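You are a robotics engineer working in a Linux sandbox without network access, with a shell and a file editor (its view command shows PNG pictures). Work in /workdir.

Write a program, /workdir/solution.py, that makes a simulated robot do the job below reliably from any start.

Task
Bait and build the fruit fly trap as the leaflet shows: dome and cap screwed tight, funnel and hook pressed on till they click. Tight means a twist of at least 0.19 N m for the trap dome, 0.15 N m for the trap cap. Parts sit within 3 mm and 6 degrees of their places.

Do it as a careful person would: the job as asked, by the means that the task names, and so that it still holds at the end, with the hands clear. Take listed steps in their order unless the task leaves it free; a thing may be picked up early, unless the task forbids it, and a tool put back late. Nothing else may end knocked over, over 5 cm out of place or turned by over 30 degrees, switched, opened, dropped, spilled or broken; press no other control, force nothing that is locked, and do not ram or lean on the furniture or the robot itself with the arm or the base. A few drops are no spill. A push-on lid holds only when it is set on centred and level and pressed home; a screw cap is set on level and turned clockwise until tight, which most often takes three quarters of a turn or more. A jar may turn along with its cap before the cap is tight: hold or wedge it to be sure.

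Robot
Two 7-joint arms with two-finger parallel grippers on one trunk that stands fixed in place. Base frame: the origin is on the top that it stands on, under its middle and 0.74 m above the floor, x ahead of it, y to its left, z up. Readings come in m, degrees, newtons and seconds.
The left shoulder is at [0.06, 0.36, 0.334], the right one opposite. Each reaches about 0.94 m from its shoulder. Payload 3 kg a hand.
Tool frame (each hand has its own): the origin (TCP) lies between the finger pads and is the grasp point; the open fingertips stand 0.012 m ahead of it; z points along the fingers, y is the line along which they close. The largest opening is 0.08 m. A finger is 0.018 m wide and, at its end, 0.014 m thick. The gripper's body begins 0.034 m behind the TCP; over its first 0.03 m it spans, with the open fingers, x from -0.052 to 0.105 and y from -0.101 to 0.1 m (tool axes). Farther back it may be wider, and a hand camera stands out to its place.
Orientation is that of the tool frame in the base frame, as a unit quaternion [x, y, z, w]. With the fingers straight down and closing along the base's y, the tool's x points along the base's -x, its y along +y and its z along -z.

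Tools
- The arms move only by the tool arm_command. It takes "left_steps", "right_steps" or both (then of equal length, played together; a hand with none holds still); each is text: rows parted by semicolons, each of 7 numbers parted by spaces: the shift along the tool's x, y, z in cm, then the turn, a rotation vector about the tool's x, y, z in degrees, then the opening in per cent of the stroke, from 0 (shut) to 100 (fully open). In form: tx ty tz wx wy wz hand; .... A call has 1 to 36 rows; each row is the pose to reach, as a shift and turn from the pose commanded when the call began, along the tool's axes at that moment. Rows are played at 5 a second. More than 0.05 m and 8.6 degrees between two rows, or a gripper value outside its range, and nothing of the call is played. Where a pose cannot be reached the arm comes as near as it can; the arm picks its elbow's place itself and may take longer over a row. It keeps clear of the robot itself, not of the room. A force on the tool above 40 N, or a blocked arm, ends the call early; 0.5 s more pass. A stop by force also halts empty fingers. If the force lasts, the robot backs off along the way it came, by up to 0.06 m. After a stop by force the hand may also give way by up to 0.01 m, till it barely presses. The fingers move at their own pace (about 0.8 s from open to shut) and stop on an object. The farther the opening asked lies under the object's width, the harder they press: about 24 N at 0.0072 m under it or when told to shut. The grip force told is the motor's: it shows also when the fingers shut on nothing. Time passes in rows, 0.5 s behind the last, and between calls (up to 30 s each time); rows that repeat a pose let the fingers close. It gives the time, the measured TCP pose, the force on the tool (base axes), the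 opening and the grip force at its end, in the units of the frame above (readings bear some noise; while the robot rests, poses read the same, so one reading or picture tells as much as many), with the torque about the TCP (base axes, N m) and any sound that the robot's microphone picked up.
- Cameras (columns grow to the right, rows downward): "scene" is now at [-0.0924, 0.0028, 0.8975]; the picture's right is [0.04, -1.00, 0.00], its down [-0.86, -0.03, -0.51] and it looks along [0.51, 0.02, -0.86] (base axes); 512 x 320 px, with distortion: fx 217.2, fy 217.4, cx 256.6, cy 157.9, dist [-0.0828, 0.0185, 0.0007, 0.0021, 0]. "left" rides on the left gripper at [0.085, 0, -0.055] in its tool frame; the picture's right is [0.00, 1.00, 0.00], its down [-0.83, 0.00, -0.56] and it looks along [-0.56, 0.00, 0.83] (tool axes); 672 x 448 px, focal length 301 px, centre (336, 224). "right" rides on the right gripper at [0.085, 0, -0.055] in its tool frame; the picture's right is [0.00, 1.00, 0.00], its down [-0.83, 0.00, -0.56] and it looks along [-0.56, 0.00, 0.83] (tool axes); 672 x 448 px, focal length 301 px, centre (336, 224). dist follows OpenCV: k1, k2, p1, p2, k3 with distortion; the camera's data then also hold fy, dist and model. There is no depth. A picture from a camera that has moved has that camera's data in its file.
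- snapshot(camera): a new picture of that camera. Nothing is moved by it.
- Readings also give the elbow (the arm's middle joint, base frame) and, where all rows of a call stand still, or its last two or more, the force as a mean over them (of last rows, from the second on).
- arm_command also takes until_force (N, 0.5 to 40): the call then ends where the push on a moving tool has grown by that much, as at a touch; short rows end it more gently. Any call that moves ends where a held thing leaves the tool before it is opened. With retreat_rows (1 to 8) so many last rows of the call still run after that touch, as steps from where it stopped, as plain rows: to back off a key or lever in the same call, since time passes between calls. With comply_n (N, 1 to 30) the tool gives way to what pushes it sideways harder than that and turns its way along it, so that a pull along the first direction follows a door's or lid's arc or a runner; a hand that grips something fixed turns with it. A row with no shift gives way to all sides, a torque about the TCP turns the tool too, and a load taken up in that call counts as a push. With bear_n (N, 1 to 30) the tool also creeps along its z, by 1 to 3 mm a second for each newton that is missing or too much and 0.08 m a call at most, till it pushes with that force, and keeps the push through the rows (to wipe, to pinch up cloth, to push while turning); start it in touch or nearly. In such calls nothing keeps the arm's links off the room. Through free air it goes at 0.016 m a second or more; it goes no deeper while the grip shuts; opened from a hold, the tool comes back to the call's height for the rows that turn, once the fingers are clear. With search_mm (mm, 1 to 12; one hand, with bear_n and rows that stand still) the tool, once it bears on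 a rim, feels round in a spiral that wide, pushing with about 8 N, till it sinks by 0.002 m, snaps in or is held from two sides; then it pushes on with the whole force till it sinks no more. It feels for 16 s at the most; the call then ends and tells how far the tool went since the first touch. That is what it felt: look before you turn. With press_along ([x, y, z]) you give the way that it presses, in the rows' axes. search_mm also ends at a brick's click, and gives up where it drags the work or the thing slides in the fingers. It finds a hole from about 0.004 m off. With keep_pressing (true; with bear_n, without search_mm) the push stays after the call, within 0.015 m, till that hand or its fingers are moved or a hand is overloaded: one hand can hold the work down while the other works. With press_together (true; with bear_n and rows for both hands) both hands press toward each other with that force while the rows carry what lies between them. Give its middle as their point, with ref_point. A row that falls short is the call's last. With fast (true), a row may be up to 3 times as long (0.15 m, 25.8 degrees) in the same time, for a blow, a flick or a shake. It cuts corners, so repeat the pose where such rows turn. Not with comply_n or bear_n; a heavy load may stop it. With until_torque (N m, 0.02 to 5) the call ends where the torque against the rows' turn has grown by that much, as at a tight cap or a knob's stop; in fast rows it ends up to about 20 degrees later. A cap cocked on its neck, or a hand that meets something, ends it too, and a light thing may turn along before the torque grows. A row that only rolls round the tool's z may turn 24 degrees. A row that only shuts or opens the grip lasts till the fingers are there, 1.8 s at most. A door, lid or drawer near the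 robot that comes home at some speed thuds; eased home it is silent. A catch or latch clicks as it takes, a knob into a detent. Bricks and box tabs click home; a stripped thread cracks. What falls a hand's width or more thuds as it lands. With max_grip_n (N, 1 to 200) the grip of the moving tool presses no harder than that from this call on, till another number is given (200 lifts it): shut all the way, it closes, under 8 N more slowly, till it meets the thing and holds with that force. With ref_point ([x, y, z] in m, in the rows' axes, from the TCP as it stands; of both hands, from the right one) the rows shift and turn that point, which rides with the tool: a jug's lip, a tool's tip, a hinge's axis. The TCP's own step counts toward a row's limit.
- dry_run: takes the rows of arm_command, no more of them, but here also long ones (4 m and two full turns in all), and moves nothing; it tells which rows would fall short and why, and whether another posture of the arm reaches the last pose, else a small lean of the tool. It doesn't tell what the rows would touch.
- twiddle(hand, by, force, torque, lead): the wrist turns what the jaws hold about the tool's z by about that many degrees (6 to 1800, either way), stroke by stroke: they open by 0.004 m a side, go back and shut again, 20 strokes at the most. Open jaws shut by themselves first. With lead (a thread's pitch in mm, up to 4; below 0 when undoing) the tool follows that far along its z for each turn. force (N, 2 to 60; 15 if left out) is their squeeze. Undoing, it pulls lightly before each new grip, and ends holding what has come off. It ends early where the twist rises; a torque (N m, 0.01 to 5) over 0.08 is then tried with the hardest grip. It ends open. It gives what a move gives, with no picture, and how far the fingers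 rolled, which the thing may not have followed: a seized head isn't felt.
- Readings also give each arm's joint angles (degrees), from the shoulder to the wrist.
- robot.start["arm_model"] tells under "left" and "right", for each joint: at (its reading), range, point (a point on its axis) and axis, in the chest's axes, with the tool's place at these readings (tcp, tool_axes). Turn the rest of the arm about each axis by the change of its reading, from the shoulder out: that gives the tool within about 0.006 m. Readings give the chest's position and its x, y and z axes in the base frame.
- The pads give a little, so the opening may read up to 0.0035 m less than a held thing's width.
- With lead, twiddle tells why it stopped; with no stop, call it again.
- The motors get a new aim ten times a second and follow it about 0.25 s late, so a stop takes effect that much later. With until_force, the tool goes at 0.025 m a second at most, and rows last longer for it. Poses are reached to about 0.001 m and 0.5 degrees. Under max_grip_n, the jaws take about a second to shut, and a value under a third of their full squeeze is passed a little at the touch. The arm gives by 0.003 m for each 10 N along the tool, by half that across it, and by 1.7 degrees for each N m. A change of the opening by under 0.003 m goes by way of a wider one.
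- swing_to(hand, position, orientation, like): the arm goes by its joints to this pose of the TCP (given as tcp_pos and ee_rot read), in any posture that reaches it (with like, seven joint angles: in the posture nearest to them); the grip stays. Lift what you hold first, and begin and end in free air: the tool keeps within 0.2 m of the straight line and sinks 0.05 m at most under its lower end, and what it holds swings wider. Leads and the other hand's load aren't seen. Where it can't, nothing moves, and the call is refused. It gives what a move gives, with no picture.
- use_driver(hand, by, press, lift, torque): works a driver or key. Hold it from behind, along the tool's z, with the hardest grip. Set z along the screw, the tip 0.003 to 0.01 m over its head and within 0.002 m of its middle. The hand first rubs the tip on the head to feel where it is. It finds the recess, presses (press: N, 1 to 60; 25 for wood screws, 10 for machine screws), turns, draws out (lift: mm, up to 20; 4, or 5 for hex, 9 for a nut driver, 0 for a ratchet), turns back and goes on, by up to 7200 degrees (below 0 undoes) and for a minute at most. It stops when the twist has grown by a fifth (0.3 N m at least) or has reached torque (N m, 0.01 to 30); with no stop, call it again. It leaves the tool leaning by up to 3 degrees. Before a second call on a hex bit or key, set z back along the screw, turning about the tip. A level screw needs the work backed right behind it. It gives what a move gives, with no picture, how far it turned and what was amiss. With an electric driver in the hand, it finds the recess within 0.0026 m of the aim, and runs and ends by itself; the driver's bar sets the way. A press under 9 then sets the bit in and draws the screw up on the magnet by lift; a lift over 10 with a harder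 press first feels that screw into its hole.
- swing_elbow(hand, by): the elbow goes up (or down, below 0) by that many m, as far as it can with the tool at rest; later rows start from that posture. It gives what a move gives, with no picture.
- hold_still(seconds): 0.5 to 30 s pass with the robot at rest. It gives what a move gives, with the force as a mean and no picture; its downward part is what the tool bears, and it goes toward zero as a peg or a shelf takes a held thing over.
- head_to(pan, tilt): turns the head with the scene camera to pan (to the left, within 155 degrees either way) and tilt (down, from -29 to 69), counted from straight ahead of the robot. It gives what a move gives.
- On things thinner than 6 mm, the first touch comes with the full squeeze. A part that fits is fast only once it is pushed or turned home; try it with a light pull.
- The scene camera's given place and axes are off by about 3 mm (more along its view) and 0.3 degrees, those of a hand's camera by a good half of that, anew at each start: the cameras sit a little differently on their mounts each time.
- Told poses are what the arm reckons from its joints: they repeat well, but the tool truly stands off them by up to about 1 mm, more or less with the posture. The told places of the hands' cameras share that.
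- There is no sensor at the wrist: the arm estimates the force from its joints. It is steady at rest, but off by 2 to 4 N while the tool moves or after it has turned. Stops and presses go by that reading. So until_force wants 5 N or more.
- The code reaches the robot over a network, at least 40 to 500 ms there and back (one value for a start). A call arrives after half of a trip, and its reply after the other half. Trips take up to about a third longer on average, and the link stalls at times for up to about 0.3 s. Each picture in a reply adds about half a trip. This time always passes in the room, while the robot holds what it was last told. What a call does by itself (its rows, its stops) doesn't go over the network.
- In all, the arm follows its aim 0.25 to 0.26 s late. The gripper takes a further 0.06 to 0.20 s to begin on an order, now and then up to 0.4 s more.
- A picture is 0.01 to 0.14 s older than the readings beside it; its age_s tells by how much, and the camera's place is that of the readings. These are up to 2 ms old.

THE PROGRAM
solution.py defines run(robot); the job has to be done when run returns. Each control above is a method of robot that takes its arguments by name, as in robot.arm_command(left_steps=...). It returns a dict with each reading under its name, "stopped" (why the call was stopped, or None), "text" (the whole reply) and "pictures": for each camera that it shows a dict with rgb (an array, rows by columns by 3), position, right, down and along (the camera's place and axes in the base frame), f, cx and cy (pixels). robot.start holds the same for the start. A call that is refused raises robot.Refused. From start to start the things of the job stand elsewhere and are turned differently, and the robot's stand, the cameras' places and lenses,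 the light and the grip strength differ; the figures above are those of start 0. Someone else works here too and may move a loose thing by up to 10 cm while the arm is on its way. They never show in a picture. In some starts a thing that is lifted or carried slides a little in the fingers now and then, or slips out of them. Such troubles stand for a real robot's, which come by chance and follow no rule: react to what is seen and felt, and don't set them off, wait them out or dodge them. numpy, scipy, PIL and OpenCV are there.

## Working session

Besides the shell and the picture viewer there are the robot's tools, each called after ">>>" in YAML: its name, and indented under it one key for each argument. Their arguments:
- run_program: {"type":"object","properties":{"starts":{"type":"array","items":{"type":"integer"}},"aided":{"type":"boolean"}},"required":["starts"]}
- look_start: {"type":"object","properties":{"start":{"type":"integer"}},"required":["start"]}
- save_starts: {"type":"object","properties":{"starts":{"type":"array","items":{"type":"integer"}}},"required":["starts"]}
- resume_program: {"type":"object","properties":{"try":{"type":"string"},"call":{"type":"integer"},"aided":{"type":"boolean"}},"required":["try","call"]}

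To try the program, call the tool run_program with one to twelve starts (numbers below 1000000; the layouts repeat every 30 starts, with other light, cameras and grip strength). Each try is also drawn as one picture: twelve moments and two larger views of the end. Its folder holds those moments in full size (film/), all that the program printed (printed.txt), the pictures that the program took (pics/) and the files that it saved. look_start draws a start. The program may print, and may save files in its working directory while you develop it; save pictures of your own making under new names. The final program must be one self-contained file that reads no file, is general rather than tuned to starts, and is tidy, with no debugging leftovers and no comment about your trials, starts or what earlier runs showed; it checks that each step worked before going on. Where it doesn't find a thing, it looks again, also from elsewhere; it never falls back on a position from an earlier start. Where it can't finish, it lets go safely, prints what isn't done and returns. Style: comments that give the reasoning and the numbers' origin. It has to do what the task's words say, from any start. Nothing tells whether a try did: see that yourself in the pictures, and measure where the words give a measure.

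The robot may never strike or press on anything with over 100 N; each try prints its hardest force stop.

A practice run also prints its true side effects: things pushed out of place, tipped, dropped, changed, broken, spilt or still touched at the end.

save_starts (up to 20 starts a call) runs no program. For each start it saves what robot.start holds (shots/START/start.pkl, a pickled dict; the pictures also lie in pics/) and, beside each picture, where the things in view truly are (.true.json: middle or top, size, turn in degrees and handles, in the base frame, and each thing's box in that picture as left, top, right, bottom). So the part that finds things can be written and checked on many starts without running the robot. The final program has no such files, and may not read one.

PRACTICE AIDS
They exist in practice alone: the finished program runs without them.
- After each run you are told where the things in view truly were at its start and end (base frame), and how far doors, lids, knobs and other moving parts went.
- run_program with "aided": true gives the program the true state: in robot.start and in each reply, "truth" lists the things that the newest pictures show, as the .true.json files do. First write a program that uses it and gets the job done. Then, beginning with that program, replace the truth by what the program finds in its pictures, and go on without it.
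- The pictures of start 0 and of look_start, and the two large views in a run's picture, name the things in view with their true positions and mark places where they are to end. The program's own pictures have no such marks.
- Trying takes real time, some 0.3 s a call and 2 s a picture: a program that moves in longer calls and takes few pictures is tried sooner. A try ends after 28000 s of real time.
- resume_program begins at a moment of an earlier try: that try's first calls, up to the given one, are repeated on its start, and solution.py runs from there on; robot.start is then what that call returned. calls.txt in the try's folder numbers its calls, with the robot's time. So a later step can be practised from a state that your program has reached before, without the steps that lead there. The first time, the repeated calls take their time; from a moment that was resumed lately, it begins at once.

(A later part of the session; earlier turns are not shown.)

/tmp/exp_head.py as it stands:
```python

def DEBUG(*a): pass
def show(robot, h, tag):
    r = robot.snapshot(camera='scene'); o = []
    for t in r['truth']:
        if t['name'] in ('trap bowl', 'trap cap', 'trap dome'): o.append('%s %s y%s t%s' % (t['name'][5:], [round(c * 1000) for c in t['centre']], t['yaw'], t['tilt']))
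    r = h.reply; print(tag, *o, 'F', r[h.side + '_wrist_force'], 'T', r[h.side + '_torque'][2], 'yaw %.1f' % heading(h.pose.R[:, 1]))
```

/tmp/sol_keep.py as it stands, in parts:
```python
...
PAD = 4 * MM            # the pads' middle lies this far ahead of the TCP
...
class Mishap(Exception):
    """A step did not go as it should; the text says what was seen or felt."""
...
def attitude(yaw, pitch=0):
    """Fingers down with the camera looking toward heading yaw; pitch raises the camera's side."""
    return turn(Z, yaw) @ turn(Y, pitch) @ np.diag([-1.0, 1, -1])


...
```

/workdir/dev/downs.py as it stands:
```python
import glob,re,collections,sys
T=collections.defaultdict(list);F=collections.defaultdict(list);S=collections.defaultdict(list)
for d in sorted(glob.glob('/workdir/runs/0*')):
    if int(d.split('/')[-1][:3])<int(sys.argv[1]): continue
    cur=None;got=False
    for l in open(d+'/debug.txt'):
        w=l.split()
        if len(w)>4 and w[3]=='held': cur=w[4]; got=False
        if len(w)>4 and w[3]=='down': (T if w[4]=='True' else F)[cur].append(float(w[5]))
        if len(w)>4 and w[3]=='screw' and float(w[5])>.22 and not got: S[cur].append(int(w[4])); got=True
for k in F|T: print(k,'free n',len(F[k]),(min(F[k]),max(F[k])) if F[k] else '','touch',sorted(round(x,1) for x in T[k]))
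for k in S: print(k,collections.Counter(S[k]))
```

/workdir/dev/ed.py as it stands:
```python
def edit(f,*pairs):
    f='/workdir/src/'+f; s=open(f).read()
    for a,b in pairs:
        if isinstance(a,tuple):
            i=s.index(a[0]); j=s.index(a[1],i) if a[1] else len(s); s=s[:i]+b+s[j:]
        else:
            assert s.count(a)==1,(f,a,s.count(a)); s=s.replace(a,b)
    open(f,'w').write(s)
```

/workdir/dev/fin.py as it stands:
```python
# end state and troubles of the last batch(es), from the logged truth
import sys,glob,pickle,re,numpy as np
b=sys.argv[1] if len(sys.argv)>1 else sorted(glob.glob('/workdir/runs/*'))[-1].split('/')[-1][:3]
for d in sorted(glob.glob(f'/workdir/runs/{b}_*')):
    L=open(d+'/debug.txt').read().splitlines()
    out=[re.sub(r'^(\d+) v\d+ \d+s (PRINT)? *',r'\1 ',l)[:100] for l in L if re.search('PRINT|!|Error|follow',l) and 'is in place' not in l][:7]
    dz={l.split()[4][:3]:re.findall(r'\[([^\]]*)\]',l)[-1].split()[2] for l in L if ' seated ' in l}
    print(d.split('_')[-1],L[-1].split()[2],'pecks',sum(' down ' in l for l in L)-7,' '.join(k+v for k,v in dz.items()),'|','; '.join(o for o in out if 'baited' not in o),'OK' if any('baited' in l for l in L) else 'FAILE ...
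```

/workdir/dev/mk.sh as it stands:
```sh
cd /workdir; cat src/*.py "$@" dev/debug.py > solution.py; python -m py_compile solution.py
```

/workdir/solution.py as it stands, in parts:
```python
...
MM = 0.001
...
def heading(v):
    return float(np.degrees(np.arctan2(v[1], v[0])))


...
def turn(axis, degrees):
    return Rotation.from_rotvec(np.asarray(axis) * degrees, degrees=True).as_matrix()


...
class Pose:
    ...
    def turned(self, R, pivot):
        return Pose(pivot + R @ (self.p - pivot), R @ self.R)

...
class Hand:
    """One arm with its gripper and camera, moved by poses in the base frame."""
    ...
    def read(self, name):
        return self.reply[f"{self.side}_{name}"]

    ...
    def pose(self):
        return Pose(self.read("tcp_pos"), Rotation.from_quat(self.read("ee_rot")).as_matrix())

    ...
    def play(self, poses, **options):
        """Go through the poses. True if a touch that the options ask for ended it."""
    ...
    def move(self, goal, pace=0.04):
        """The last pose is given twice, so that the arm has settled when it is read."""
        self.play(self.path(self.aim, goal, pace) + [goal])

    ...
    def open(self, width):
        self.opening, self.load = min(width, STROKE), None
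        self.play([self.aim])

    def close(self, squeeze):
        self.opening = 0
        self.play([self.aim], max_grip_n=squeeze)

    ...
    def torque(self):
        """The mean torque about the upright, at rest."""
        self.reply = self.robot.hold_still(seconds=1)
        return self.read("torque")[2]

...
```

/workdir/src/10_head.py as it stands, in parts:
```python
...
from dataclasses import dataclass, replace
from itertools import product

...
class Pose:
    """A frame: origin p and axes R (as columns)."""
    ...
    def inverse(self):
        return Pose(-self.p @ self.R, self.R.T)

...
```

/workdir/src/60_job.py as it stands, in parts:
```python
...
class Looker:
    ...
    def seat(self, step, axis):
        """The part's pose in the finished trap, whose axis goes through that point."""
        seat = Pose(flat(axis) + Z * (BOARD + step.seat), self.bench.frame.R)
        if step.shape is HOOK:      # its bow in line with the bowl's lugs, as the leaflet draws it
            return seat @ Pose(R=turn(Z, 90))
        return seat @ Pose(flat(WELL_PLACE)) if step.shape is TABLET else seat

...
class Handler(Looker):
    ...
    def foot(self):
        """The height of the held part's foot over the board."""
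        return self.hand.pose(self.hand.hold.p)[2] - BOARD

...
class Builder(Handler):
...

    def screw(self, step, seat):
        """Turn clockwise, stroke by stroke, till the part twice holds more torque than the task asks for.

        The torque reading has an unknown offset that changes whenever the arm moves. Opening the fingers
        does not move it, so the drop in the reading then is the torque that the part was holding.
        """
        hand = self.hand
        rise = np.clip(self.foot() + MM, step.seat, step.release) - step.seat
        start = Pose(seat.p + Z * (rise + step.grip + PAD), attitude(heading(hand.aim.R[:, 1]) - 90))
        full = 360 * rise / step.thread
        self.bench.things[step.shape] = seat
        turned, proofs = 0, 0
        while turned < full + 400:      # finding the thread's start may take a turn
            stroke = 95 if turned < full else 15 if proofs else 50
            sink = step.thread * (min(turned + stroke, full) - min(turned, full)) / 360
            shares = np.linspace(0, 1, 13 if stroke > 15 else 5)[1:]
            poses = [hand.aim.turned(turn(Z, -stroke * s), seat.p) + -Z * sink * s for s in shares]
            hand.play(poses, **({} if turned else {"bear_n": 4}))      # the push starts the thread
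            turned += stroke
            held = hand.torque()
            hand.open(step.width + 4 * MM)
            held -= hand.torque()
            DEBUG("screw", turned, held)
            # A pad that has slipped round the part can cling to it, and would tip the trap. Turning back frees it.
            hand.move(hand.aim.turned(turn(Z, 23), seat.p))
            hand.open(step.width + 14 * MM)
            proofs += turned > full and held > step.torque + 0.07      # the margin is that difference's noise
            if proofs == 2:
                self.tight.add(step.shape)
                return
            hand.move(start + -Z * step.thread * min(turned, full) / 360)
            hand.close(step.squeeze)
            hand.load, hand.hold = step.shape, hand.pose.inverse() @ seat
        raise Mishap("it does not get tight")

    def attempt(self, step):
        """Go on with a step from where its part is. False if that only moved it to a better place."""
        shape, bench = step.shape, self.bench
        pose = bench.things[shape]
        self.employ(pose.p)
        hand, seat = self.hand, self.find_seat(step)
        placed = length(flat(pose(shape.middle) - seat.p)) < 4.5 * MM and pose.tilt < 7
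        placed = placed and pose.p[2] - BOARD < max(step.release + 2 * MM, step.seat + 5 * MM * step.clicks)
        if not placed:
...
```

>>> run_program:
  starts: [41,42,26,27,28,29,56,57,58,59,60,61]
  aided: true

```text
start 41: the program ran to its end; ended at 642 s after 373 calls; force stops 0; side effects: none; picture: runs/035_start41/film.png
truly, at the start (base frame, m): yeast tablet middle [0.405, 0.2, 0.017], turned -90.0 degrees; lure basket middle [0.305, -0.11, 0.033], turned -90.0 degrees; lure stick middle [0.405, -0.11, 0.031], turned -90.0 degrees; entry funnel middle [0.305, 0.2, 0.026], turned -90.0 degrees; trap dome middle [0.385, 0.33, 0.052], turned -90.0 degrees; trap cap middle [0.325, -0.21, 0.027], turned -90.0 degrees; hanging hook middle [0.425, -0.23, 0.051], turned -90.0 degrees; fly trap leaflet middle [0.643, 0.043, 0.133], turned -91.0 degrees; trap bowl middle [0.345, 0.04, 0.033], turned -90.0 degrees; fly trap board middle [0.345, 0.04, 0.01], turned -90.0 degrees
truly, at the end (base frame, m): yeast tablet middle [0.31, 0.04, 0.021], turned -74.0 degrees; entry funnel middle [0.345, 0.041, 0.044], turned -91.0 degrees; trap dome middle [0.345, 0.041, 0.094], turned 0.0 degrees; trap cap middle [0.345, 0.041, 0.147], turned 180.0 degrees; hanging hook middle [0.345, 0.041, 0.197], turned -90.0 degrees; folded orange t-shirt middle [0.343, 0.658, 0.029], turned -89.0 degrees; folded orange t-shirt middle [0.337, 0.663, 0.01], turned -91.0 degrees; orange t-shirt middle [0.643, 0.674, 0.05], its own corners (two of the hem, then the upper outer ends) [[0.74, 0.632, 0.006], [0.709, 0.65, 0.005], [0.74, 0.714, 0.034], [0.739, 0.7, 0.008]], the middle of its top edge [0.587, 0.695, 0.085], 12% lying open; laundry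 tub middle [0.639, 0.68, 0.04], turned -90.0 degrees

start 42: the program ran to its end; ended at 1204 s after 763 calls; force stops 1, the hardest at 40 N; side effects: none; picture: runs/035_start42/film.png
truly, at the start (base frame, m): lure basket middle [0.305, -0.11, 0.033], turned -90.0 degrees; lure stick middle [0.405, -0.11, 0.031], turned -90.0 degrees; entry funnel middle [0.305, 0.2, 0.026], turned -90.0 degrees; trap dome middle [0.385, 0.33, 0.052], turned -90.0 degrees; trap cap middle [0.325, -0.21, 0.027], turned -90.0 degrees; hanging hook middle [0.425, -0.23, 0.051], turned -90.0 degrees; fly trap leaflet middle [0.639, 0.032, 0.133], turned -91.0 degrees; trap bowl middle [0.345, 0.04, 0.033], turned -90.0 degrees; fly trap board middle [0.345, 0.04, 0.01], turned -90.0 degrees; orange t-shirt middle [0.643, 0.674, 0.05], its own corners (two of the hem, then the upper outer ends) [[0.74, 0.632, 0.006], [0.709, 0.65, 0.005], [0.74, 0.714, 0.034], [0.739, 0.7, 0.008]], the middle of its top edge [0.587, 0.695, 0.085], 12% lying open
truly, at the end (base frame, m): yeast tablet middle [0.311, 0.041, 0.021], turned -55.0 degrees; entry funnel middle [0.345, 0.04, 0.044], turned -91.0 degrees; trap dome middle [0.345, 0.04, 0.094], turned 0.0 degrees; trap cap middle [0.345, 0.04, 0.147], turned 176.0 degrees; hanging hook middle [0.345, 0.04, 0.197], turned -91.0 degrees; folded orange t-shirt middle [0.343, 0.658, 0.029], turned -89.0 degrees; folded orange t-shirt middle [0.337, 0.663, 0.01], turned -91.0 degrees; orange t-shirt middle [0.643, 0.674, 0.05], its own corners (two of the hem, then the upper outer ends) [[0.74, 0.632, 0.006], [0.709, 0.65, 0.005], [0.74, 0.714, 0.034], [0.739, 0.7, 0.008]], the middle of its top edge [0.587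, 0.695, 0.085], 12% lying open; laundry tub middle [0.639, 0.68, 0.04], turned -90.0 degrees

start 26: the program ran to its end; ended at 1715 s after 976 calls; force stops 0; side effects: none; picture: runs/035_start26/film.png
truly, at the start (base frame, m): lure basket middle [0.305, -0.11, 0.033], turned -90.0 degrees; lure stick middle [0.405, -0.11, 0.031], turned -90.0 degrees; entry funnel middle [0.305, 0.2, 0.026], turned -90.0 degrees; trap dome middle [0.385, 0.33, 0.052], turned -90.0 degrees; trap cap middle [0.325, -0.21, 0.027], turned -90.0 degrees; hanging hook middle [0.425, -0.23, 0.051], turned -90.0 degrees; fly trap leaflet middle [0.635, 0.04, 0.133], turned -90.0 degrees; trap bowl middle [0.345, 0.04, 0.033], turned -90.0 degrees; fly trap board middle [0.345, 0.04, 0.01], turned -90.0 degrees
truly, at the end (base frame, m): yeast tablet middle [0.31, 0.04, 0.021], turned -56.0 degrees; entry funnel middle [0.345, 0.041, 0.044], turned -90.0 degrees; trap dome middle [0.345, 0.041, 0.094], turned 0.0 degrees; trap cap middle [0.345, 0.041, 0.147], turned 180.0 degrees; hanging hook middle [0.345, 0.041, 0.197], turned -90.0 degrees; folded orange t-shirt middle [0.343, 0.658, 0.029], turned -89.0 degrees; folded orange t-shirt middle [0.337, 0.663, 0.01], turned -91.0 degrees; orange t-shirt middle [0.643, 0.674, 0.05], its own corners (two of the hem, then the upper outer ends) [[0.74, 0.632, 0.006], [0.709, 0.65, 0.005], [0.74, 0.714, 0.034], [0.739, 0.7, 0.008]], the middle of its top edge [0.587, 0.695, 0.085], 12% lying open; laundry tub middle [0.639, 0.68, 0.04], turned -90.0 degrees

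start 27: the program ran to its end; ended at 1536 s after 949 calls; force stops 0; side effects: none; picture: runs/035_start27/film.png
truly, at the start (base frame, m): lure basket middle [0.305, -0.11, 0.033], turned -90.0 degrees; lure stick middle [0.405, -0.11, 0.031], turned -90.0 degrees; entry funnel middle [0.305, 0.2, 0.026], turned -90.0 degrees; trap dome middle [0.385, 0.33, 0.052], turned -90.0 degrees; trap cap middle [0.325, -0.21, 0.027], turned -90.0 degrees; hanging hook middle [0.425, -0.23, 0.051], turned -90.0 degrees; fly trap leaflet middle [0.635, 0.04, 0.133], turned -90.0 degrees; trap bowl middle [0.345, 0.04, 0.033], turned -90.0 degrees; fly trap board middle [0.345, 0.04, 0.01], turned -90.0 degrees; orange t-shirt middle [0.643, 0.674, 0.05], its own corners (two of the hem, then the upper outer ends) [[0.74, 0.632, 0.006], [0.709, 0.65, 0.005], [0.74, 0.714, 0.034], [0.739, 0.7, 0.008]], the middle of its top edge [0.587, 0.695, 0.085], 12% lying open
truly, at the end (base frame, m): yeast tablet middle [0.31, 0.039, 0.021], turned -57.0 degrees; entry funnel middle [0.345, 0.04, 0.044], turned -55.0 degrees; trap dome middle [0.345, 0.04, 0.094], turned 0.0 degrees; trap cap middle [0.345, 0.04, 0.147], turned 175.0 degrees; hanging hook middle [0.345, 0.04, 0.197], turned -90.0 degrees; folded orange t-shirt middle [0.343, 0.658, 0.029], turned -89.0 degrees; folded orange t-shirt middle [0.337, 0.663, 0.01], turned -91.0 degrees; orange t-shirt middle [0.643, 0.674, 0.05], its own corners (two of the hem, then the upper outer ends) [[0.74, 0.632, 0.006], [0.709, 0.65, 0.005], [0.74, 0.714, 0.034], [0.739, 0.7, 0.008]], the middle of its top edge [0.587, 0.695, 0.085], 12% lying open; laundry tub middle [0.639, 0.68, 0.04], turned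 -90.0 degrees

start 28: the program ran to its end; ended at 1134 s after 757 calls; force stops 0; side effects: none; picture: runs/035_start28/film.png
truly, at the start (base frame, m): lure basket middle [0.305, -0.11, 0.033], turned -90.0 degrees; lure stick middle [0.405, -0.11, 0.031], turned -90.0 degrees; entry funnel middle [0.305, 0.2, 0.026], turned -90.0 degrees; trap dome middle [0.385, 0.33, 0.052], turned -90.0 degrees; trap cap middle [0.325, -0.21, 0.027], turned -90.0 degrees; hanging hook middle [0.425, -0.23, 0.051], turned -90.0 degrees; fly trap leaflet middle [0.635, 0.04, 0.133], turned -90.0 degrees; trap bowl middle [0.345, 0.04, 0.033], turned -90.0 degrees; fly trap board middle [0.345, 0.04, 0.01], turned -90.0 degrees
truly, at the end (base frame, m): yeast tablet middle [0.31, 0.039, 0.021], turned -56.0 degrees; entry funnel middle [0.345, 0.04, 0.044], turned -90.0 degrees; trap dome middle [0.345, 0.04, 0.094], turned 0.0 degrees; trap cap middle [0.345, 0.04, 0.147], turned -180.0 degrees; hanging hook middle [0.345, 0.04, 0.197], turned -92.0 degrees; folded orange t-shirt middle [0.344, 0.658, 0.029], turned -89.0 degrees; folded orange t-shirt middle [0.338, 0.663, 0.01], turned -91.0 degrees; orange t-shirt middle [0.644, 0.674, 0.05], its own corners (two of the hem, then the upper outer ends) [[0.741, 0.631, 0.006], [0.709, 0.649, 0.005], [0.74, 0.714, 0.034], [0.739, 0.7, 0.008]], the middle of its top edge [0.587, 0.694, 0.085], 12% lying open; laundry tub middle [0.639, 0.68, 0.04], turned -90.0 degrees

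start 29: the program ran to its end; ended at 1012 s after 634 calls; force stops 0; side effects: none; picture: runs/035_start29/film.png
truly, at the start (base frame, m): yeast tablet middle [0.405, 0.2, 0.017], turned -90.0 degrees; lure basket middle [0.305, -0.11, 0.033], turned -90.0 degrees; lure stick middle [0.405, -0.11, 0.031], turned -90.0 degrees; entry funnel middle [0.305, 0.2, 0.026], turned -90.0 degrees; trap dome middle [0.385, 0.33, 0.052], turned -90.0 degrees; trap cap middle [0.325, -0.21, 0.027], turned -90.0 degrees; hanging hook middle [0.425, -0.23, 0.051], turned -90.0 degrees; fly trap leaflet middle [0.635, 0.04, 0.133], turned -90.0 degrees; trap bowl middle [0.345, 0.04, 0.033], turned -90.0 degrees; fly trap board middle [0.345, 0.04, 0.01], turned -90.0 degrees
truly, at the end (base frame, m): yeast tablet middle [0.31, 0.04, 0.021], turned -57.0 degrees; entry funnel middle [0.345, 0.041, 0.044], turned -90.0 degrees; trap dome middle [0.345, 0.041, 0.094], turned 0.0 degrees; trap cap middle [0.345, 0.041, 0.147], turned 174.0 degrees; hanging hook middle [0.345, 0.041, 0.197], turned -89.0 degrees; folded orange t-shirt middle [0.344, 0.658, 0.029], turned -89.0 degrees; folded orange t-shirt middle [0.338, 0.663, 0.01], turned -91.0 degrees; orange t-shirt middle [0.644, 0.674, 0.05], its own corners (two of the hem, then the upper outer ends) [[0.741, 0.631, 0.006], [0.709, 0.649, 0.005], [0.74, 0.714, 0.034], [0.739, 0.7, 0.008]], the middle of its top edge [0.587, 0.694, 0.085], 12% lying open; laundry tub middle [0.639, 0.68, 0.04], turned -90.0 degrees

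start 56: the program ran to its end; ended at 1046 s after 665 calls; force stops 0; side effects: none; picture: runs/035_start56/film.png
truly, at the start (base frame, m): lure basket middle [0.305, -0.11, 0.033], turned -90.0 degrees; lure stick middle [0.405, -0.11, 0.031], turned -90.0 degrees; entry funnel middle [0.305, 0.2, 0.026], turned -90.0 degrees; trap dome middle [0.385, 0.33, 0.052], turned -90.0 degrees; trap cap middle [0.325, -0.21, 0.027], turned -90.0 degrees; hanging hook middle [0.425, -0.23, 0.051], turned -90.0 degrees; fly trap leaflet middle [0.635, 0.04, 0.133], turned -90.0 degrees; trap bowl middle [0.345, 0.04, 0.033], turned -90.0 degrees; fly trap board middle [0.345, 0.04, 0.01], turned -90.0 degrees; orange t-shirt middle [0.643, 0.674, 0.05], its own corners (two of the hem, then the upper outer ends) [[0.74, 0.632, 0.006], [0.709, 0.65, 0.005], [0.74, 0.714, 0.034], [0.739, 0.7, 0.008]], the middle of its top edge [0.587, 0.695, 0.085], 12% lying open; laundry tub middle [0.639, 0.68, 0.04], turned -90.0 degrees
truly, at the end (base frame, m): yeast tablet middle [0.309, 0.041, 0.021], turned -55.0 degrees; entry funnel middle [0.345, 0.041, 0.044], turned -90.0 degrees; trap dome middle [0.345, 0.041, 0.094], turned 0.0 degrees; trap cap middle [0.345, 0.041, 0.147], turned 180.0 degrees; hanging hook middle [0.345, 0.041, 0.197], turned -91.0 degrees; folded orange t-shirt middle [0.343, 0.658, 0.029], turned -89.0 degrees; folded orange t-shirt middle [0.337, 0.663, 0.01], turned -91.0 degrees; orange t-shirt middle [0.643, 0.674, 0.05], its own corners (two of the hem, then the upper outer ends) [[0.74, 0.632, 0.006], [0.709, 0.65, 0.005], [0.74, 0.714, 0.034], [0.739, 0.7, 0.008]], the middle of its top edge [0.587, 0.695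, 0.085], 12% lying open; laundry tub middle [0.639, 0.68, 0.04], turned -90.0 degrees

start 57: the program ran to its end; ended at 1112 s after 693 calls; force stops 1, the hardest at 40 N; side effects: none; picture: runs/035_start57/film.png
truly, at the start (base frame, m): lure basket middle [0.305, -0.11, 0.033], turned -90.0 degrees; lure stick middle [0.405, -0.11, 0.031], turned -90.0 degrees; entry funnel middle [0.305, 0.2, 0.026], turned -90.0 degrees; trap dome middle [0.385, 0.33, 0.052], turned -90.0 degrees; trap cap middle [0.325, -0.21, 0.027], turned -90.0 degrees; hanging hook middle [0.425, -0.23, 0.051], turned -90.0 degrees; fly trap leaflet middle [0.635, 0.04, 0.133], turned -90.0 degrees
truly, at the end (base frame, m): yeast tablet middle [0.309, 0.038, 0.021], turned -55.0 degrees; entry funnel middle [0.345, 0.04, 0.044], turned -90.0 degrees; trap dome middle [0.345, 0.04, 0.094], turned 0.0 degrees; trap cap middle [0.345, 0.04, 0.147], turned 169.0 degrees; hanging hook middle [0.345, 0.04, 0.197], turned -89.0 degrees; folded orange t-shirt middle [0.343, 0.658, 0.029], turned -89.0 degrees; folded orange t-shirt middle [0.337, 0.663, 0.01], turned -91.0 degrees; orange t-shirt middle [0.643, 0.674, 0.05], its own corners (two of the hem, then the upper outer ends) [[0.74, 0.632, 0.006], [0.709, 0.65, 0.005], [0.74, 0.714, 0.034], [0.739, 0.7, 0.008]], the middle of its top edge [0.587, 0.695, 0.085], 12% lying open; laundry tub middle [0.639, 0.68, 0.04], turned -90.0 degrees

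start 58: the program ran to its end; ended at 1094 s after 620 calls; force stops 0; side effects: none; picture: runs/035_start58/film.png
truly, at the start (base frame, m): yeast tablet middle [0.405, 0.2, 0.017], turned -90.0 degrees; lure basket middle [0.305, -0.11, 0.033], turned -90.0 degrees; lure stick middle [0.405, -0.11, 0.031], turned -90.0 degrees; entry funnel middle [0.305, 0.2, 0.026], turned -90.0 degrees; trap dome middle [0.385, 0.33, 0.052], turned -90.0 degrees; trap cap middle [0.325, -0.21, 0.027], turned -90.0 degrees; hanging hook middle [0.425, -0.23, 0.051], turned -90.0 degrees; fly trap leaflet middle [0.635, 0.04, 0.133], turned -90.0 degrees; trap bowl middle [0.345, 0.04, 0.033], turned -90.0 degrees; fly trap board middle [0.345, 0.04, 0.01], turned -90.0 degrees; orange t-shirt middle [0.643, 0.674, 0.05], its own corners (two of the hem, then the upper outer ends) [[0.74, 0.632, 0.006], [0.709, 0.65, 0.005], [0.74, 0.714, 0.034], [0.739, 0.7, 0.008]], the middle of its top edge [0.587, 0.695, 0.085], 12% lying open
truly, at the end (base frame, m): yeast tablet middle [0.31, 0.04, 0.021], turned -55.0 degrees; entry funnel middle [0.345, 0.041, 0.044], turned -90.0 degrees; trap dome middle [0.345, 0.041, 0.094], turned 0.0 degrees; trap cap middle [0.345, 0.041, 0.147], turned 180.0 degrees; hanging hook middle [0.345, 0.041, 0.197], turned -90.0 degrees; folded orange t-shirt middle [0.343, 0.658, 0.029], turned -89.0 degrees; folded orange t-shirt middle [0.337, 0.663, 0.01], turned -91.0 degrees; orange t-shirt middle [0.643, 0.674, 0.05], its own corners (two of the hem, then the upper outer ends) [[0.74, 0.632, 0.006], [0.709, 0.65, 0.005], [0.74, 0.714, 0.034], [0.739, 0.7, 0.008]], the middle of its top edge [0.587, 0.695,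 0.085], 12% lying open; laundry tub middle [0.639, 0.68, 0.04], turned -90.0 degrees

start 59: the program ran to its end; ended at 737 s after 414 calls; force stops 0; side effects: none; picture: runs/035_start59/film.png
truly, at the start (base frame, m): yeast tablet middle [0.405, 0.2, 0.017], turned -90.0 degrees; lure basket middle [0.305, -0.11, 0.033], turned -90.0 degrees; lure stick middle [0.405, -0.11, 0.031], turned -90.0 degrees; entry funnel middle [0.305, 0.2, 0.026], turned -90.0 degrees; trap dome middle [0.385, 0.33, 0.052], turned -90.0 degrees; trap cap middle [0.325, -0.21, 0.027], turned -90.0 degrees; hanging hook middle [0.425, -0.23, 0.051], turned -90.0 degrees; fly trap leaflet middle [0.635, 0.04, 0.133], turned -90.0 degrees; trap bowl middle [0.345, 0.04, 0.033], turned -90.0 degrees; fly trap board middle [0.345, 0.04, 0.01], turned -90.0 degrees
truly, at the end (base frame, m): yeast tablet middle [0.309, 0.04, 0.021], turned -75.0 degrees; entry funnel middle [0.345, 0.04, 0.044], turned -90.0 degrees; trap dome middle [0.345, 0.04, 0.094], turned 60.0 degrees; trap cap middle [0.345, 0.04, 0.147], turned 179.0 degrees; hanging hook middle [0.345, 0.04, 0.197], turned -90.0 degrees; folded orange t-shirt middle [0.343, 0.658, 0.029], turned -89.0 degrees; folded orange t-shirt middle [0.337, 0.663, 0.01], turned -91.0 degrees; orange t-shirt middle [0.643, 0.674, 0.05], its own corners (two of the hem, then the upper outer ends) [[0.74, 0.632, 0.006], [0.709, 0.65, 0.005], [0.74, 0.714, 0.034], [0.739, 0.7, 0.008]], the middle of its top edge [0.587, 0.695, 0.085], 12% lying open; laundry tub middle [0.639, 0.68, 0.04], turned -90.0 degrees

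start 60: the program ran to its end; ended at 1048 s after 665 calls; force stops 0; side effects: none; picture: runs/035_start60/film.png
truly, at the start (base frame, m): yeast tablet middle [0.405, 0.2, 0.017], turned -90.0 degrees; lure basket middle [0.305, -0.11, 0.033], turned -90.0 degrees; lure stick middle [0.405, -0.11, 0.031], turned -90.0 degrees; entry funnel middle [0.305, 0.2, 0.026], turned -90.0 degrees; trap dome middle [0.385, 0.33, 0.052], turned -90.0 degrees; trap cap middle [0.325, -0.21, 0.027], turned -90.0 degrees; hanging hook middle [0.425, -0.23, 0.051], turned -90.0 degrees; fly trap leaflet middle [0.645, 0.033, 0.133], turned -90.0 degrees; trap bowl middle [0.345, 0.04, 0.033], turned -90.0 degrees; fly trap board middle [0.345, 0.04, 0.01], turned -90.0 degrees
truly, at the end (base frame, m): yeast tablet middle [0.31, 0.04, 0.021], turned -56.0 degrees; entry funnel middle [0.345, 0.041, 0.044], turned -91.0 degrees; trap dome middle [0.345, 0.041, 0.094], turned -1.0 degrees; trap cap middle [0.345, 0.041, 0.147], turned 165.0 degrees; hanging hook middle [0.345, 0.041, 0.197], turned -91.0 degrees; folded orange t-shirt middle [0.343, 0.658, 0.029], turned -89.0 degrees; folded orange t-shirt middle [0.337, 0.663, 0.01], turned -91.0 degrees; orange t-shirt middle [0.643, 0.674, 0.05], its own corners (two of the hem, then the upper outer ends) [[0.74, 0.632, 0.006], [0.709, 0.65, 0.005], [0.74, 0.714, 0.034], [0.739, 0.7, 0.008]], the middle of its top edge [0.587, 0.695, 0.085], 12% lying open; laundry tub middle [0.639, 0.68, 0.04], turned -90.0 degrees

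start 61: the program ran to its end; ended at 819 s after 520 calls; force stops 0; side effects: none; picture: runs/035_start61/film.png
truly, at the start (base frame, m): yeast tablet middle [0.405, 0.2, 0.017], turned -90.0 degrees; lure basket middle [0.305, -0.11, 0.033], turned -90.0 degrees; lure stick middle [0.405, -0.11, 0.031], turned -90.0 degrees; entry funnel middle [0.305, 0.2, 0.026], turned -90.0 degrees; trap dome middle [0.385, 0.33, 0.052], turned -90.0 degrees; trap cap middle [0.325, -0.21, 0.027], turned -90.0 degrees; hanging hook middle [0.425, -0.23, 0.051], turned -90.0 degrees; fly trap leaflet middle [0.643, 0.047, 0.133], turned -91.0 degrees; trap bowl middle [0.345, 0.04, 0.033], turned -90.0 degrees; fly trap board middle [0.345, 0.04, 0.01], turned -90.0 degrees; orange t-shirt middle [0.643, 0.674, 0.05], its own corners (two of the hem, then the upper outer ends) [[0.74, 0.632, 0.006], [0.709, 0.65, 0.005], [0.74, 0.714, 0.034], [0.739, 0.7, 0.008]], the middle of its top edge [0.587, 0.695, 0.085], 12% lying open
truly, at the end (base frame, m): yeast tablet middle [0.309, 0.039, 0.021], turned -60.0 degrees; entry funnel middle [0.345, 0.04, 0.044], turned -90.0 degrees; trap dome middle [0.345, 0.04, 0.094], turned -1.0 degrees; trap cap middle [0.345, 0.04, 0.147], turned 180.0 degrees; hanging hook middle [0.345, 0.04, 0.197], turned -91.0 degrees; folded orange t-shirt middle [0.343, 0.658, 0.029], turned -89.0 degrees; folded orange t-shirt middle [0.337, 0.663, 0.01], turned -91.0 degrees; orange t-shirt middle [0.643, 0.674, 0.05], its own corners (two of the hem, then the upper outer ends) [[0.74, 0.632, 0.006], [0.709, 0.65, 0.005], [0.74, 0.714, 0.034], [0.739, 0.7, 0.008]], the middle of its top edge [0.587, 0.695, 0.085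], 12% lying open; laundry tub middle [0.639, 0.68, 0.04], turned -90.0 degrees
```

```bash
cd /workdir/dev; python fin.py 035 | cut -c1-520; for r in 41 42 26 27 28 29 56 57 58 59 60 61; do echo -n "$r: "; grep ' screw \|seated dome\|seated cap' ../runs/035_start$r/debug.txt | awk '{if($4=="screw") printf "%s:%s ", $5,$6; else printf "|%s| ", $5}' | sed 's/:0\./:./g; s/:-0\./:-./g'| cut -c1-700; echo; done
```

```text
start26 1709s pecks 0 fun0.2 tab-0.7 dom0.1 bas0.1 sti0.4 cap-0.1 hoo0.5 | 354 The dome: it does not get tight.; 594 The dome: it does not get tight. OK
start27 1531s pecks 0 fun0.3 tab-0.5 dom0.1 bas0.8 sti0.3 cap0.3 hoo-1.5 | 23 The funnel: it is not where it was.; 372 The dome: it does not get tight.; 835 The cap: it does not get tight. OK
start28 1129s pecks 0 fun0.9 tab-0.4 dom0. bas0.7 sti1.5 cap0.7 hoo1.3 | 357 The dome: it does not get tight.; 453 The dome: it does not get tight. OK
start29 1008s pecks 0 fun0.5 tab0.1 dom0.2 bas1. sti1. cap0.4 hoo0.3 | 335 The dome: it does not get tight.; 463 The cap: it is not where it was. OK
start41 636s pecks 0 fun-0.1 tab2.3 dom-0.2 bas0.5 sti0.5 cap0.5 hoo0.5 |  OK
start42 1200s pecks 0 fun1.5 tab0.2 dom-0.1 bas0.4 sti0.4 cap0. hoo0.8 | 339 The dome: it does not get tight.; 364 ! ['stopped in row 10 (left hand): the force on the tool passed its limit at 40 N (the readings ; 364 The dome: the left arm stopped: stopped in row 10 (left hand): the force on the tool passed its  OK
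start56 1041s pecks 0 fun0.4 tab-0.9 dom0.4 bas-0.1 sti0.7 cap0.7 hoo0.2 | 351 The dome: it does not get tight. OK
start57 1107s pecks 0 fun0. tab1. dom0.1 bas0.9 sti0.5 cap0.4 hoo0.4 | 336 The dome: it does not get tight.; 361 ! ['stopped in row 7 (left hand): the force on the tool passed its limit at 40 N (the readings a; 361 The dome: the left arm stopped: stopped in row 7 (left hand): the force on the tool passed its l OK
start58 1089s pecks 0 fun0.1 tab0.7 dom-0.1 bas0.8 sti0.8 cap0.3 hoo0.9 | 353 The dome: it does not get tight. OK
start59 732s pecks 0 fun-4. tab-0.4 dom0. bas0.6 sti0.8 cap0.7 hoo1.2 | 101 The dome: it is not where it was. OK
start60 1044s pecks 0 fun0.4 tab1.3 dom-0.1 bas0.4 sti0.3 cap0.4 hoo0.7 | 349 The dome: it does not get tight. OK
start61 815s pecks 0 fun0.5 tab-0. dom0.5 bas0.9 sti0.7 cap1.1 hoo0.6 |  OK
41: 95:.03 190:.20 285:.30 300:.10 315:.31 |dome| 95:.02 190:-.02 285:-.09 380:-.03 475:.48 490:.50 |cap| 

42: 95:.01 190:.03 285:.25 335:.49 350:.02 365:.19 380:.05 395:.03 410:.09 425:.15 440:-.03 455:.17 470:.17 485:.16 500:.08 515:.19 530:.13 545:.10 560:.14 575:.18 590:.15 605:.10 620:.10 635:.14 650:.10 665:.18 680:.21 |dome| |dome| 95:.42 190:.36 205:.15 220:.13 235:.11 250:.09 265:.17 280:.18 295:.17 310:.16 325:.22 340:.17 355:.15 370:.21 385:.31 |dome| 95:.03 190:-.06 285:-.03 380:.02 475:.26 490:.21 505:.08 520:.13 535:.12 550:.10 565:.23 |cap| 

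26: 95:.04 190:.01 285:.28 300:.06 315:.19 330:.03 345:.19 360:.12 375:.14 390:.05 405:.03 420:.11 435:.16 450:.16 465:.11 480:.03 495:.13 510:.01 525:.08 540:.00 555:.13 570:.17 585:.02 600:.08 615:.13 630:.15 645:.01 660:-.01 675:.17 |dome| 95:.52 110:.13 125:.19 140:.25 155:.20 170:.25 185:.26 200:.06 215:.10 230:.16 245:.13 260:.20 275:.23 290:.16 305:.20 320:.23 335:.23 350:.19 365:.18 380:.17 395:.19 410:.23 425:.17 440:.08 455:.17 470:.22 485:.14 |dome| 95:.31 110:.20 125:.21 140:.24 155:.18 170:.23 185:.17 200:.22 215:.21 230:.22 245:.21 260:.19 275:.20 290:.25 305:.21 320:.24 335:.25 350:.21 365:.30 |dome| 95:.03 190:.01 285:-.01 380:.02 475:.24 490:.39 |cap| 

27: 95:-.06 190:-.03 285:.18 335:.34 350:.12 365:-.02 380:.08 395:.06 410:.03 425:.01 440:.07 455:.00 470:.01 485:.04 500:.02 515:-.01 530:.03 545:.15 560:.07 575:.02 590:.03 605:.11 620:-.03 635:.11 650:.06 665:.03 680:.07 |dome| 95:.28 110:.13 125:.14 140:.11 155:.26 170:.21 185:.13 200:.12 215:.13 230:.13 245:.16 260:.27 |dome| 95:.00 190:-.01 285:-.01 380:.01 475:.29 490:.15 505:.11 520:.10 535:.05 550:.04 565:.05 580:.06 595:.15 610:.16 625:.13 640:.08 655:.01 670:.09 685:.11 700:.08 715:.04 730:.08 745:.02 760:.10 775:.16 790:.08 805:.11 820:.12 835:.08 850:.06 865:.17 |cap| 95:.38 190:.24 205:.24 |cap| 

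28: 95:.02 190:.02 285:.39 300:.07 315:.10 330:-.02 345:.08 360:.08 375:.05 390:.13 405:.04 420:.00 435:.01 450:.21 465:.16 480:.16 495:.10 510:.10 525:.07 540:.14 555:.06 570:.20 585:.11 600:.04 615:.09 630:.07 645:.07 660:.10 675:-.06 |dome| 95:.45 190:.18 240:.06 290:.04 340:.05 390:-.03 440:.03 490:.11 540:.08 |dome| 95:.28 190:.26 240:.10 290:.16 340:.08 390:.35 405:.09 420:.10 435:.30 |dome| 95:.00 190:.06 285:.02 380:-.07 475:.36 490:.41 |cap| 

29: 95:-.01 190:.00 285:.15 335:.39 350:.10 365:.12 380:.12 395:.09 410:.11 425:.06 440:.12 455:.07 470:.07 485:.12 500:.10 515:.13 530:.14 545:.06 560:.03 575:.10 590:.04 605:.16 620:.01 635:.13 650:.07 665:.12 680:.01 |dome| 95:.40 110:.23 125:.29 |dome| 95:-.01 190:-.02 285:.05 380:-.02 475:.32 490:.50 |cap| 

56: 95:.05 190:.03 285:.28 300:.17 315:.22 330:.13 345:.22 360:.19 375:.10 390:.16 405:.17 420:-.01 435:.04 450:.15 465:.22 480:.18 495:.11 510:.07 525:.10 540:.19 555:.13 570:.05 585:.17 600:.13 615:.11 630:.13 645:.14 660:.02 675:.10 |dome| 95:.35 190:.45 205:.16 220:.21 235:.10 250:.22 265:.19 280:.20 295:.14 310:.31 |dome| 95:.09 190:-.03 285:.02 380:-.08 475:.19 525:.31 540:.55 |cap| 

57: 95:-.03 190:-.14 285:.25 335:.55 350:.20 365:.15 380:.07 395:.15 410:.04 425:.02 440:.19 455:.18 470:.08 485:.22 500:.24 515:.13 530:.13 545:.20 560:.10 575:.07 590:.07 605:.10 620:.15 635:.08 650:.18 665:.13 680:.15 |dome| |dome| 95:.44 190:.32 205:.18 220:.16 235:.12 250:.16 265:.09 280:.23 295:.13 310:.17 325:.12 340:.27 |dome| 95:.00 190:-.01 285:-.01 380:.00 475:.44 490:.26 |cap| 

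58: 95:-.04 190:-.05 285:.31 300:.09 315:-.03 330:-.01 345:-.06 360:.03 375:.05 390:-.06 405:.14 420:.15 435:.08 450:-.11 465:.17 480:.08 495:.07 510:-.04 525:.06 540:.06 555:.20 570:-.06 585:.20 600:.16 615:.02 630:.09 645:.10 660:-.06 675:-.02 |dome| 95:.45 190:.22 240:.27 255:.47 |dome| 95:-.11 190:-.03 285:.01 380:.04 475:.24 490:.45 |cap| 

59: 95:.08 190:.04 285:.42 300:.29 |dome| 95:.11 190:.07 285:.01 380:.04 475:.34 490:.37 |cap| 

60: 95:.00 190:-.03 285:.35 300:.07 315:.19 330:.12 345:.10 360:.18 375:.12 390:.04 405:.10 420:.24 435:.14 450:.09 465:.05 480:.04 495:.21 510:.12 525:.23 540:.14 555:.13 570:.15 585:.10 600:.09 615:.11 630:.05 645:.09 660:.12 675:.01 |dome| 95:.29 110:.23 125:.18 140:.19 155:.18 170:.21 185:.17 200:.24 215:.15 230:.32 |dome| 95:.01 190:.04 285:.13 380:-.05 475:.32 490:.27 |cap| 

61: 95:.06 190:-.01 285:.24 335:.55 350:.11 365:.03 380:.13 395:.06 410:.07 425:.09 440:.21 455:.12 470:.18 485:.11 500:.07 515:.04 530:.15 545:.20 560:.19 575:.08 590:.20 605:.10 620:.09 635:.27 |dome| 95:-.04 190:-.03 285:-.03 380:.07 475:.33 490:.45 |cap| 
```

```bash
cd /workdir; for r in 38 39 40 43 44 45 47 48 49; do echo -n "$r: "; grep ' screw \|seated dome\|seated cap' runs/028_start$r/debug.txt | awk '{if($4=="screw") printf "%s:%s ", $5,$6; else printf "|%s| ", $5}' | sed 's/:0\./:./g; s/:-0\./:-./g'| cut -c1-300; done; grep ' screw 335\| screw 300' runs/035_start29/debug.txt | head -1;  awk '$1>=339 && $1<=366' runs/035_start42/debug.txt | grep -v 'dry\|scan' | cut -c1-170
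cat > /tmp/exp.py <<'EOF'
def run(robot):
    h = Hand(robot, 'left', []); h.open(0.052)
    start = h.aim.turned(turn(Z, 50), h.aim.p)
    for stroke, n, gap in [(15, 4, 4), (15, 4, 14), (25, 6, 4), (25, 6, 14), (25, 3, 4), (50, 12, 4), (50, 12, 14), (50, 6, 4), (95, 12, 4), (8, 4, 4), (15, 12, 4)]:
        o = []
        for k in range(2):
            h.move(start.turned(turn(Z, -7 * k), start.p)); h.close(22); f0 = h.read('finger_force'); t0 = h.read('torque')[2]
            h.play([h.aim.turned(turn(Z, -a), h.aim.p) for a in np.linspace(0, stroke, n + 1)[1:]])
            t1 = h.read('torque')[2]; f1 = h.read('finger_force'); g = h.gap
            t2 = h.torque(); y = heading(h.pose.R[:, 1]); h.open(0.0378 + gap * MM); t3 = h.torque(); y -= heading(h.pose.R[:, 1]); h.open(0.056); t4 = h.torque()
            o.append('f %.0f %.0f g %.1f T %.2f %.2f %.2f > %.2f %.2f dy %.1f D %.2f' % (f0, f1, g / MM, t0, t1, t2, t3, t4, y, t2 - t3))
        print(stroke, n, gap, ' | '.join(o))
    show(robot, h, 'end')
EOF
cat src/[1-5]*.py /tmp/exp_head.py /tmp/exp.py > solution.py
```

```text
38: 95:-.03 190:-.06 285:.12 335:.40 360:.34 |dome| 95:-.01 190:-.02 285:-.03 380:-.03 475:.25 500:.33 |cap| 
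39: 95:-.16 190:.04 285:.13 335:.42 360:.39 |dome| 95:-.01 190:-.07 285:-.04 380:-.09 475:.34 500:.31 |cap| 
40: 95:-.03 190:-.05 285:.29 310:.57 |dome| 95:-.05 190:-.03 285:-.04 380:.04 475:.30 500:.47 |cap| 
43: 95:.03 190:-.02 285:.16 335:.36 360:.49 |dome| 95:-.08 190:-.03 285:-.06 380:-.03 475:.24 500:.46 |cap| 
44: 95:.08 190:.06 285:.26 335:.59 360:.52 |dome| 95:.00 190:-.09 285:.00 380:.11 475:.37 500:.48 |cap| 
45: 95:.02 190:-.04 285:.31 310:.37 |dome| 95:.01 190:-.02 285:-.05 380:-.07 475:.33 500:.38 |cap| 
47: 95:-.09 190:-.01 285:.33 310:.45 |dome| 95:.04 190:-.04 285:-.05 380:-.01 475:.34 500:.29 |cap| 
48: 95:-.04 190:-.03 285:.18 335:.45 360:.42 |dome| 95:.03 190:-.03 285:.06 380:.02 475:.32 500:.41 |cap| 
49: 95:-.02 190:.24 285:.25 335:.29 360:.32 |dome| 95:.18 190:.16 285:-.16 380:-.04 475:.27 500:.41 |cap| 
147 v21 251s screw 335 0.39
339 v21 541s PRINT The dome: it does not get tight.
344 v21 550s unwind left [34.7, -7.8, 13.8, 149.8, 3.3, 37.8, 45.9]
347 v21 555s unwound [44.4, -16.9, 1.3, 129.8, 0.4, 67.4, -45.4]
353 v23 563s seated dome 0.60 [345.5  40.5  50. ] ERR[ 0.4  0.5 -0.1] [0.3 0.9 0. ] 0.08
353 v23 563s guide bowl 0.00 [345.3  40.5   8.3] ERR[0.2 0.4 0.3]
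356 v24 569s over dome 0.59 [345.6  40.3  50. ] ERR[ 0.6  0.2 -0.1] yaw -53.33 pitch 0.00 57.80
362 v25 578s at dome 0.51 [345.5  40.6  50. ] ERR[ 0.5  0.5 -0.1] [-0.   0.3  0. ]
363 v25 580s gap -0.20
364 v25 583s   ! ['stopped in row 10 (left hand): the force on the tool passed its limit at 40 N (the readings are from after the stop); the commanded pose is now the mea
364 v25 583s PRINT The dome: the left arm stopped: stopped in row 10 (left hand): the force on the tool passed its limit at 40 N (the readings are from after the stop); t
```

>>> resume_program:
  try: "035_start29"
  call: 147
  aided: true

```text
start 29: the program ran to its end; ended at 537 s after 178 calls; force stops 0; side effects: none; picture: runs/036_start29/film.png
truly, at the start (base frame, m): yeast tablet middle [0.405, 0.2, 0.017], turned -90.0 degrees; lure basket middle [0.305, -0.11, 0.033], turned -90.0 degrees; lure stick middle [0.405, -0.11, 0.031], turned -90.0 degrees; entry funnel middle [0.305, 0.2, 0.026], turned -90.0 degrees; trap dome middle [0.385, 0.33, 0.052], turned -90.0 degrees; trap cap middle [0.325, -0.21, 0.027], turned -90.0 degrees; hanging hook middle [0.425, -0.23, 0.051], turned -90.0 degrees; fly trap leaflet middle [0.635, 0.04, 0.133], turned -90.0 degrees; trap bowl middle [0.345, 0.04, 0.033], turned -90.0 degrees; fly trap board middle [0.345, 0.04, 0.01], turned -90.0 degrees
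truly, at the end (base frame, m): yeast tablet middle [0.309, 0.039, 0.021], turned -50.0 degrees; lure basket middle [0.305, -0.11, 0.033], turned -90.0 degrees; lure stick middle [0.405, -0.11, 0.031], turned -90.0 degrees; trap dome middle [0.345, 0.04, 0.094], turned 0.0 degrees; trap cap middle [0.325, -0.21, 0.027], turned -90.0 degrees; hanging hook middle [0.425, -0.23, 0.051], turned -90.0 degrees; trap bowl middle [0.345, 0.04, 0.033], turned -91.0 degrees; fly trap board middle [0.345, 0.04, 0.01], turned -90.0 degrees; fly trap leaflet middle [0.635, 0.04, 0.133], turned -90.0 degrees
15 4 4 f 21 17 g 36.7 T -0.09 0.09 0.03 > -0.09 -0.09 dy 0.0 D 0.12 | f 18 19 g 37.4 T 0.05 0.39 0.35 > -0.08 -0.09 dy 0.6 D 0.43
15 4 14 f 18 19 g 36.7 T -0.16 0.15 0.13 > 0.06 0.05 dy 0.0 D 0.07 | f 20 20 g 37.1 T -0.06 0.42 0.40 > -0.05 -0.10 dy 0.9 D 0.45
25 6 4 f 18 19 g 37.4 T -0.13 0.35 0.32 > -0.04 -0.05 dy 0.5 D 0.36 | f 19 20 g 37.8 T -0.07 0.22 0.20 > -0.02 -0.01 dy 0.6 D 0.22
25 6 14 f 19 18 g 37.4 T -0.05 0.32 0.35 > -0.07 -0.04 dy 0.5 D 0.42 | f 18 19 g 37.8 T -0.14 0.31 0.29 > -0.02 0.00 dy 0.5 D 0.31
25 3 4 f 19 19 g 37.4 T -0.12 0.39 0.37 > -0.11 -0.09 dy 0.5 D 0.48 | f 18 19 g 37.8 T -0.02 0.20 0.20 > -0.03 -0.03 dy 0.4 D 0.23
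50 12 4 f 19 20 g 37.1 T -0.18 0.53 0.50 > -0.03 -0.01 dy 0.9 D 0.53 | f 20 20 g 37.8 T -0.02 0.31 0.29 > -0.02 -0.01 dy 0.5 D 0.31
50 12 14 f 19 20 g 37.1 T -0.08 0.41 0.40 > -0.03 -0.07 dy 1.0 D 0.43 | f 19 19 g 37.8 T -0.13 0.33 0.34 > -0.02 -0.02 dy 0.5 D 0.36
50 6 4 f 19 19 g 37.1 T -0.07 0.43 0.40 > -0.02 -0.05 dy 0.6 D 0.42 | f 18 20 g 37.8 T -0.08 0.35 0.32 > 0.02 0.01 dy 0.5 D 0.30
95 12 4 f 18 19 g 37.8 T -0.06 0.35 0.33 > 0.03 0.04 dy 0.0 D 0.30 | f 18 17 g 37.1 T 0.03 0.12 0.11 > 0.01 0.03 dy 0.0 D 0.10
8 4 4 f 19 18 g 37.4 T 0.00 0.27 0.23 > 0.00 0.02 dy 0.2 D 0.23 | f 19 18 g 36.7 T 0.03 0.07 0.08 > -0.13 -0.13 dy 0.0 D 0.21
15 12 4 f 18 17 g 36.7 T 0.02 0.11 0.08 > -0.03 -0.04 dy -0.1 D 0.11 | f 18 20 g 37.1 T -0.10 0.54 0.55 > 0.05 0.04 dy 1.1 D 0.50
end dome [345, 40, 94] y0.0 t0 cap [325, -210, 27] y-90.0 t0 bowl [345, 40, 33] y-91.0 t0 F [1.0, -0.6, 2.1] T 0.04 yaw 67.7
```

```bash
cd /workdir/dev; python downs.py 025 | cut -c1-420
```

```text
Traceback (most recent call last):
  File "/workdir/dev/downs.py", line 6, in <module>
    for l in open(d+'/debug.txt'):
             ~~~~^^^^^^^^^^^^^^^^
FileNotFoundError: [Errno 2] No such file or directory: '/workdir/runs/029_start41/debug.txt'
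```

```bash
cd /workdir; for p in dome cap; do cat runs/0{25,28,35}_*/debug.txt | awk -v p=$p '$4=="held"{cur=$5} $4=="down"{d=$6} $4=="screw" && $5==95 && cur==p && d!=""{print d; d=""}' | sort -n | tr '\n' ' '; echo; done
```

```text
44.70 45.00 45.10 45.10 45.10 45.10 45.20 45.20 45.20 45.20 45.20 45.20 45.30 45.30 45.30 45.30 45.30 45.30 45.31 45.40 45.40 45.40 45.50 45.50 45.50 45.50 45.50 45.50 45.50 45.50 45.60 45.60 45.70 45.80 45.80 45.90 
123.70 123.80 123.83 123.87 123.90 123.97 124.00 124.00 124.00 124.08 124.10 124.20 124.20 124.20 124.23 124.27 124.30 124.38 124.47 124.50 124.50 124.51 124.54 124.64 124.70 124.70 124.80 124.83 124.85 124.89 124.90 124.90 124.96 125.00 125.20 128.30 
```

```bash
cd /workdir/dev; cat > /tmp/e.py <<'EOF'
from ed import edit
edit('60_job.py',
(("    def screw(self, step, seat):","    def attempt(self, step):"),
'''    def screw(self, step, seat):
        """Turn clockwise, stroke by stroke, till the part twice holds more torque than the task asks for.

        The torque reading has an unknown offset that changes whenever the arm moves. Opening the fingers
        does not move it, so the drop in the reading then is the torque that the part was holding.
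        """
        hand = self.hand
        rise = np.clip(self.foot() + MM, step.seat, step.release) - step.seat
        start = Pose(seat.p + Z * (rise + step.grip + PAD), attitude(heading(hand.aim.R[:, 1]) - 90))
        full = 360 * rise / step.thread
        push = {"bear_n": 4} if rise > 2.4 * MM else {}     # starts the thread; a lower part is on it already
        self.bench.things[step.shape] = seat
        turned, proofs = 0, 0
        # What slipping pads hold swings between 0.1 and 0.5 N m every 30 degrees, so the strokes differ.
        for extra in cycle((0, 10, 20)):
            stroke = 95 if turned < full else extra + (15 if proofs else 50)
            sink = step.thread * (min(turned + stroke, full) - min(turned, full)) / 360
            shares = np.linspace(0, 1, min(stroke // 4, 12) + 1)[1:]
            hand.play([hand.aim.turned(turn(Z, -stroke * s), seat.p) + -Z * sink * s for s in shares], **push)
            turned, push = turned + stroke, {}
            held = hand.torque()
            hand.open(step.width + 4 * MM)
            held -= hand.torque()
            DEBUG("screw", turned, held)
            # A pad that has slipped round the part can cling to it, and would tip the trap. Turning back frees it.
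            hand.move(hand.aim.turned(turn(Z, 23), seat.p))
            hand.open(step.width + 14 * MM)
            proofs += turned > full and held > step.torque + 0.07      # the margin is that difference's noise
            if proofs == 2:
                self.tight.add(step.shape)
                return
            if turned > full + 400:     # finding the thread's start may take a turn
                raise Mishap("it does not get tight")
            hand.move(start + -Z * step.thread * min(turned, full) / 360)
            hand.close(step.squeeze)
            hand.load, hand.hold = step.shape, hand.pose.inverse() @ seat

'''))
edit('10_head.py',("from itertools import product","from itertools import cycle, product"))
EOF
PYTHONPATH=. python /tmp/e.py; cd ..; sh dev/mk.sh; python -c "import solution"
```

```text
(no output)
```

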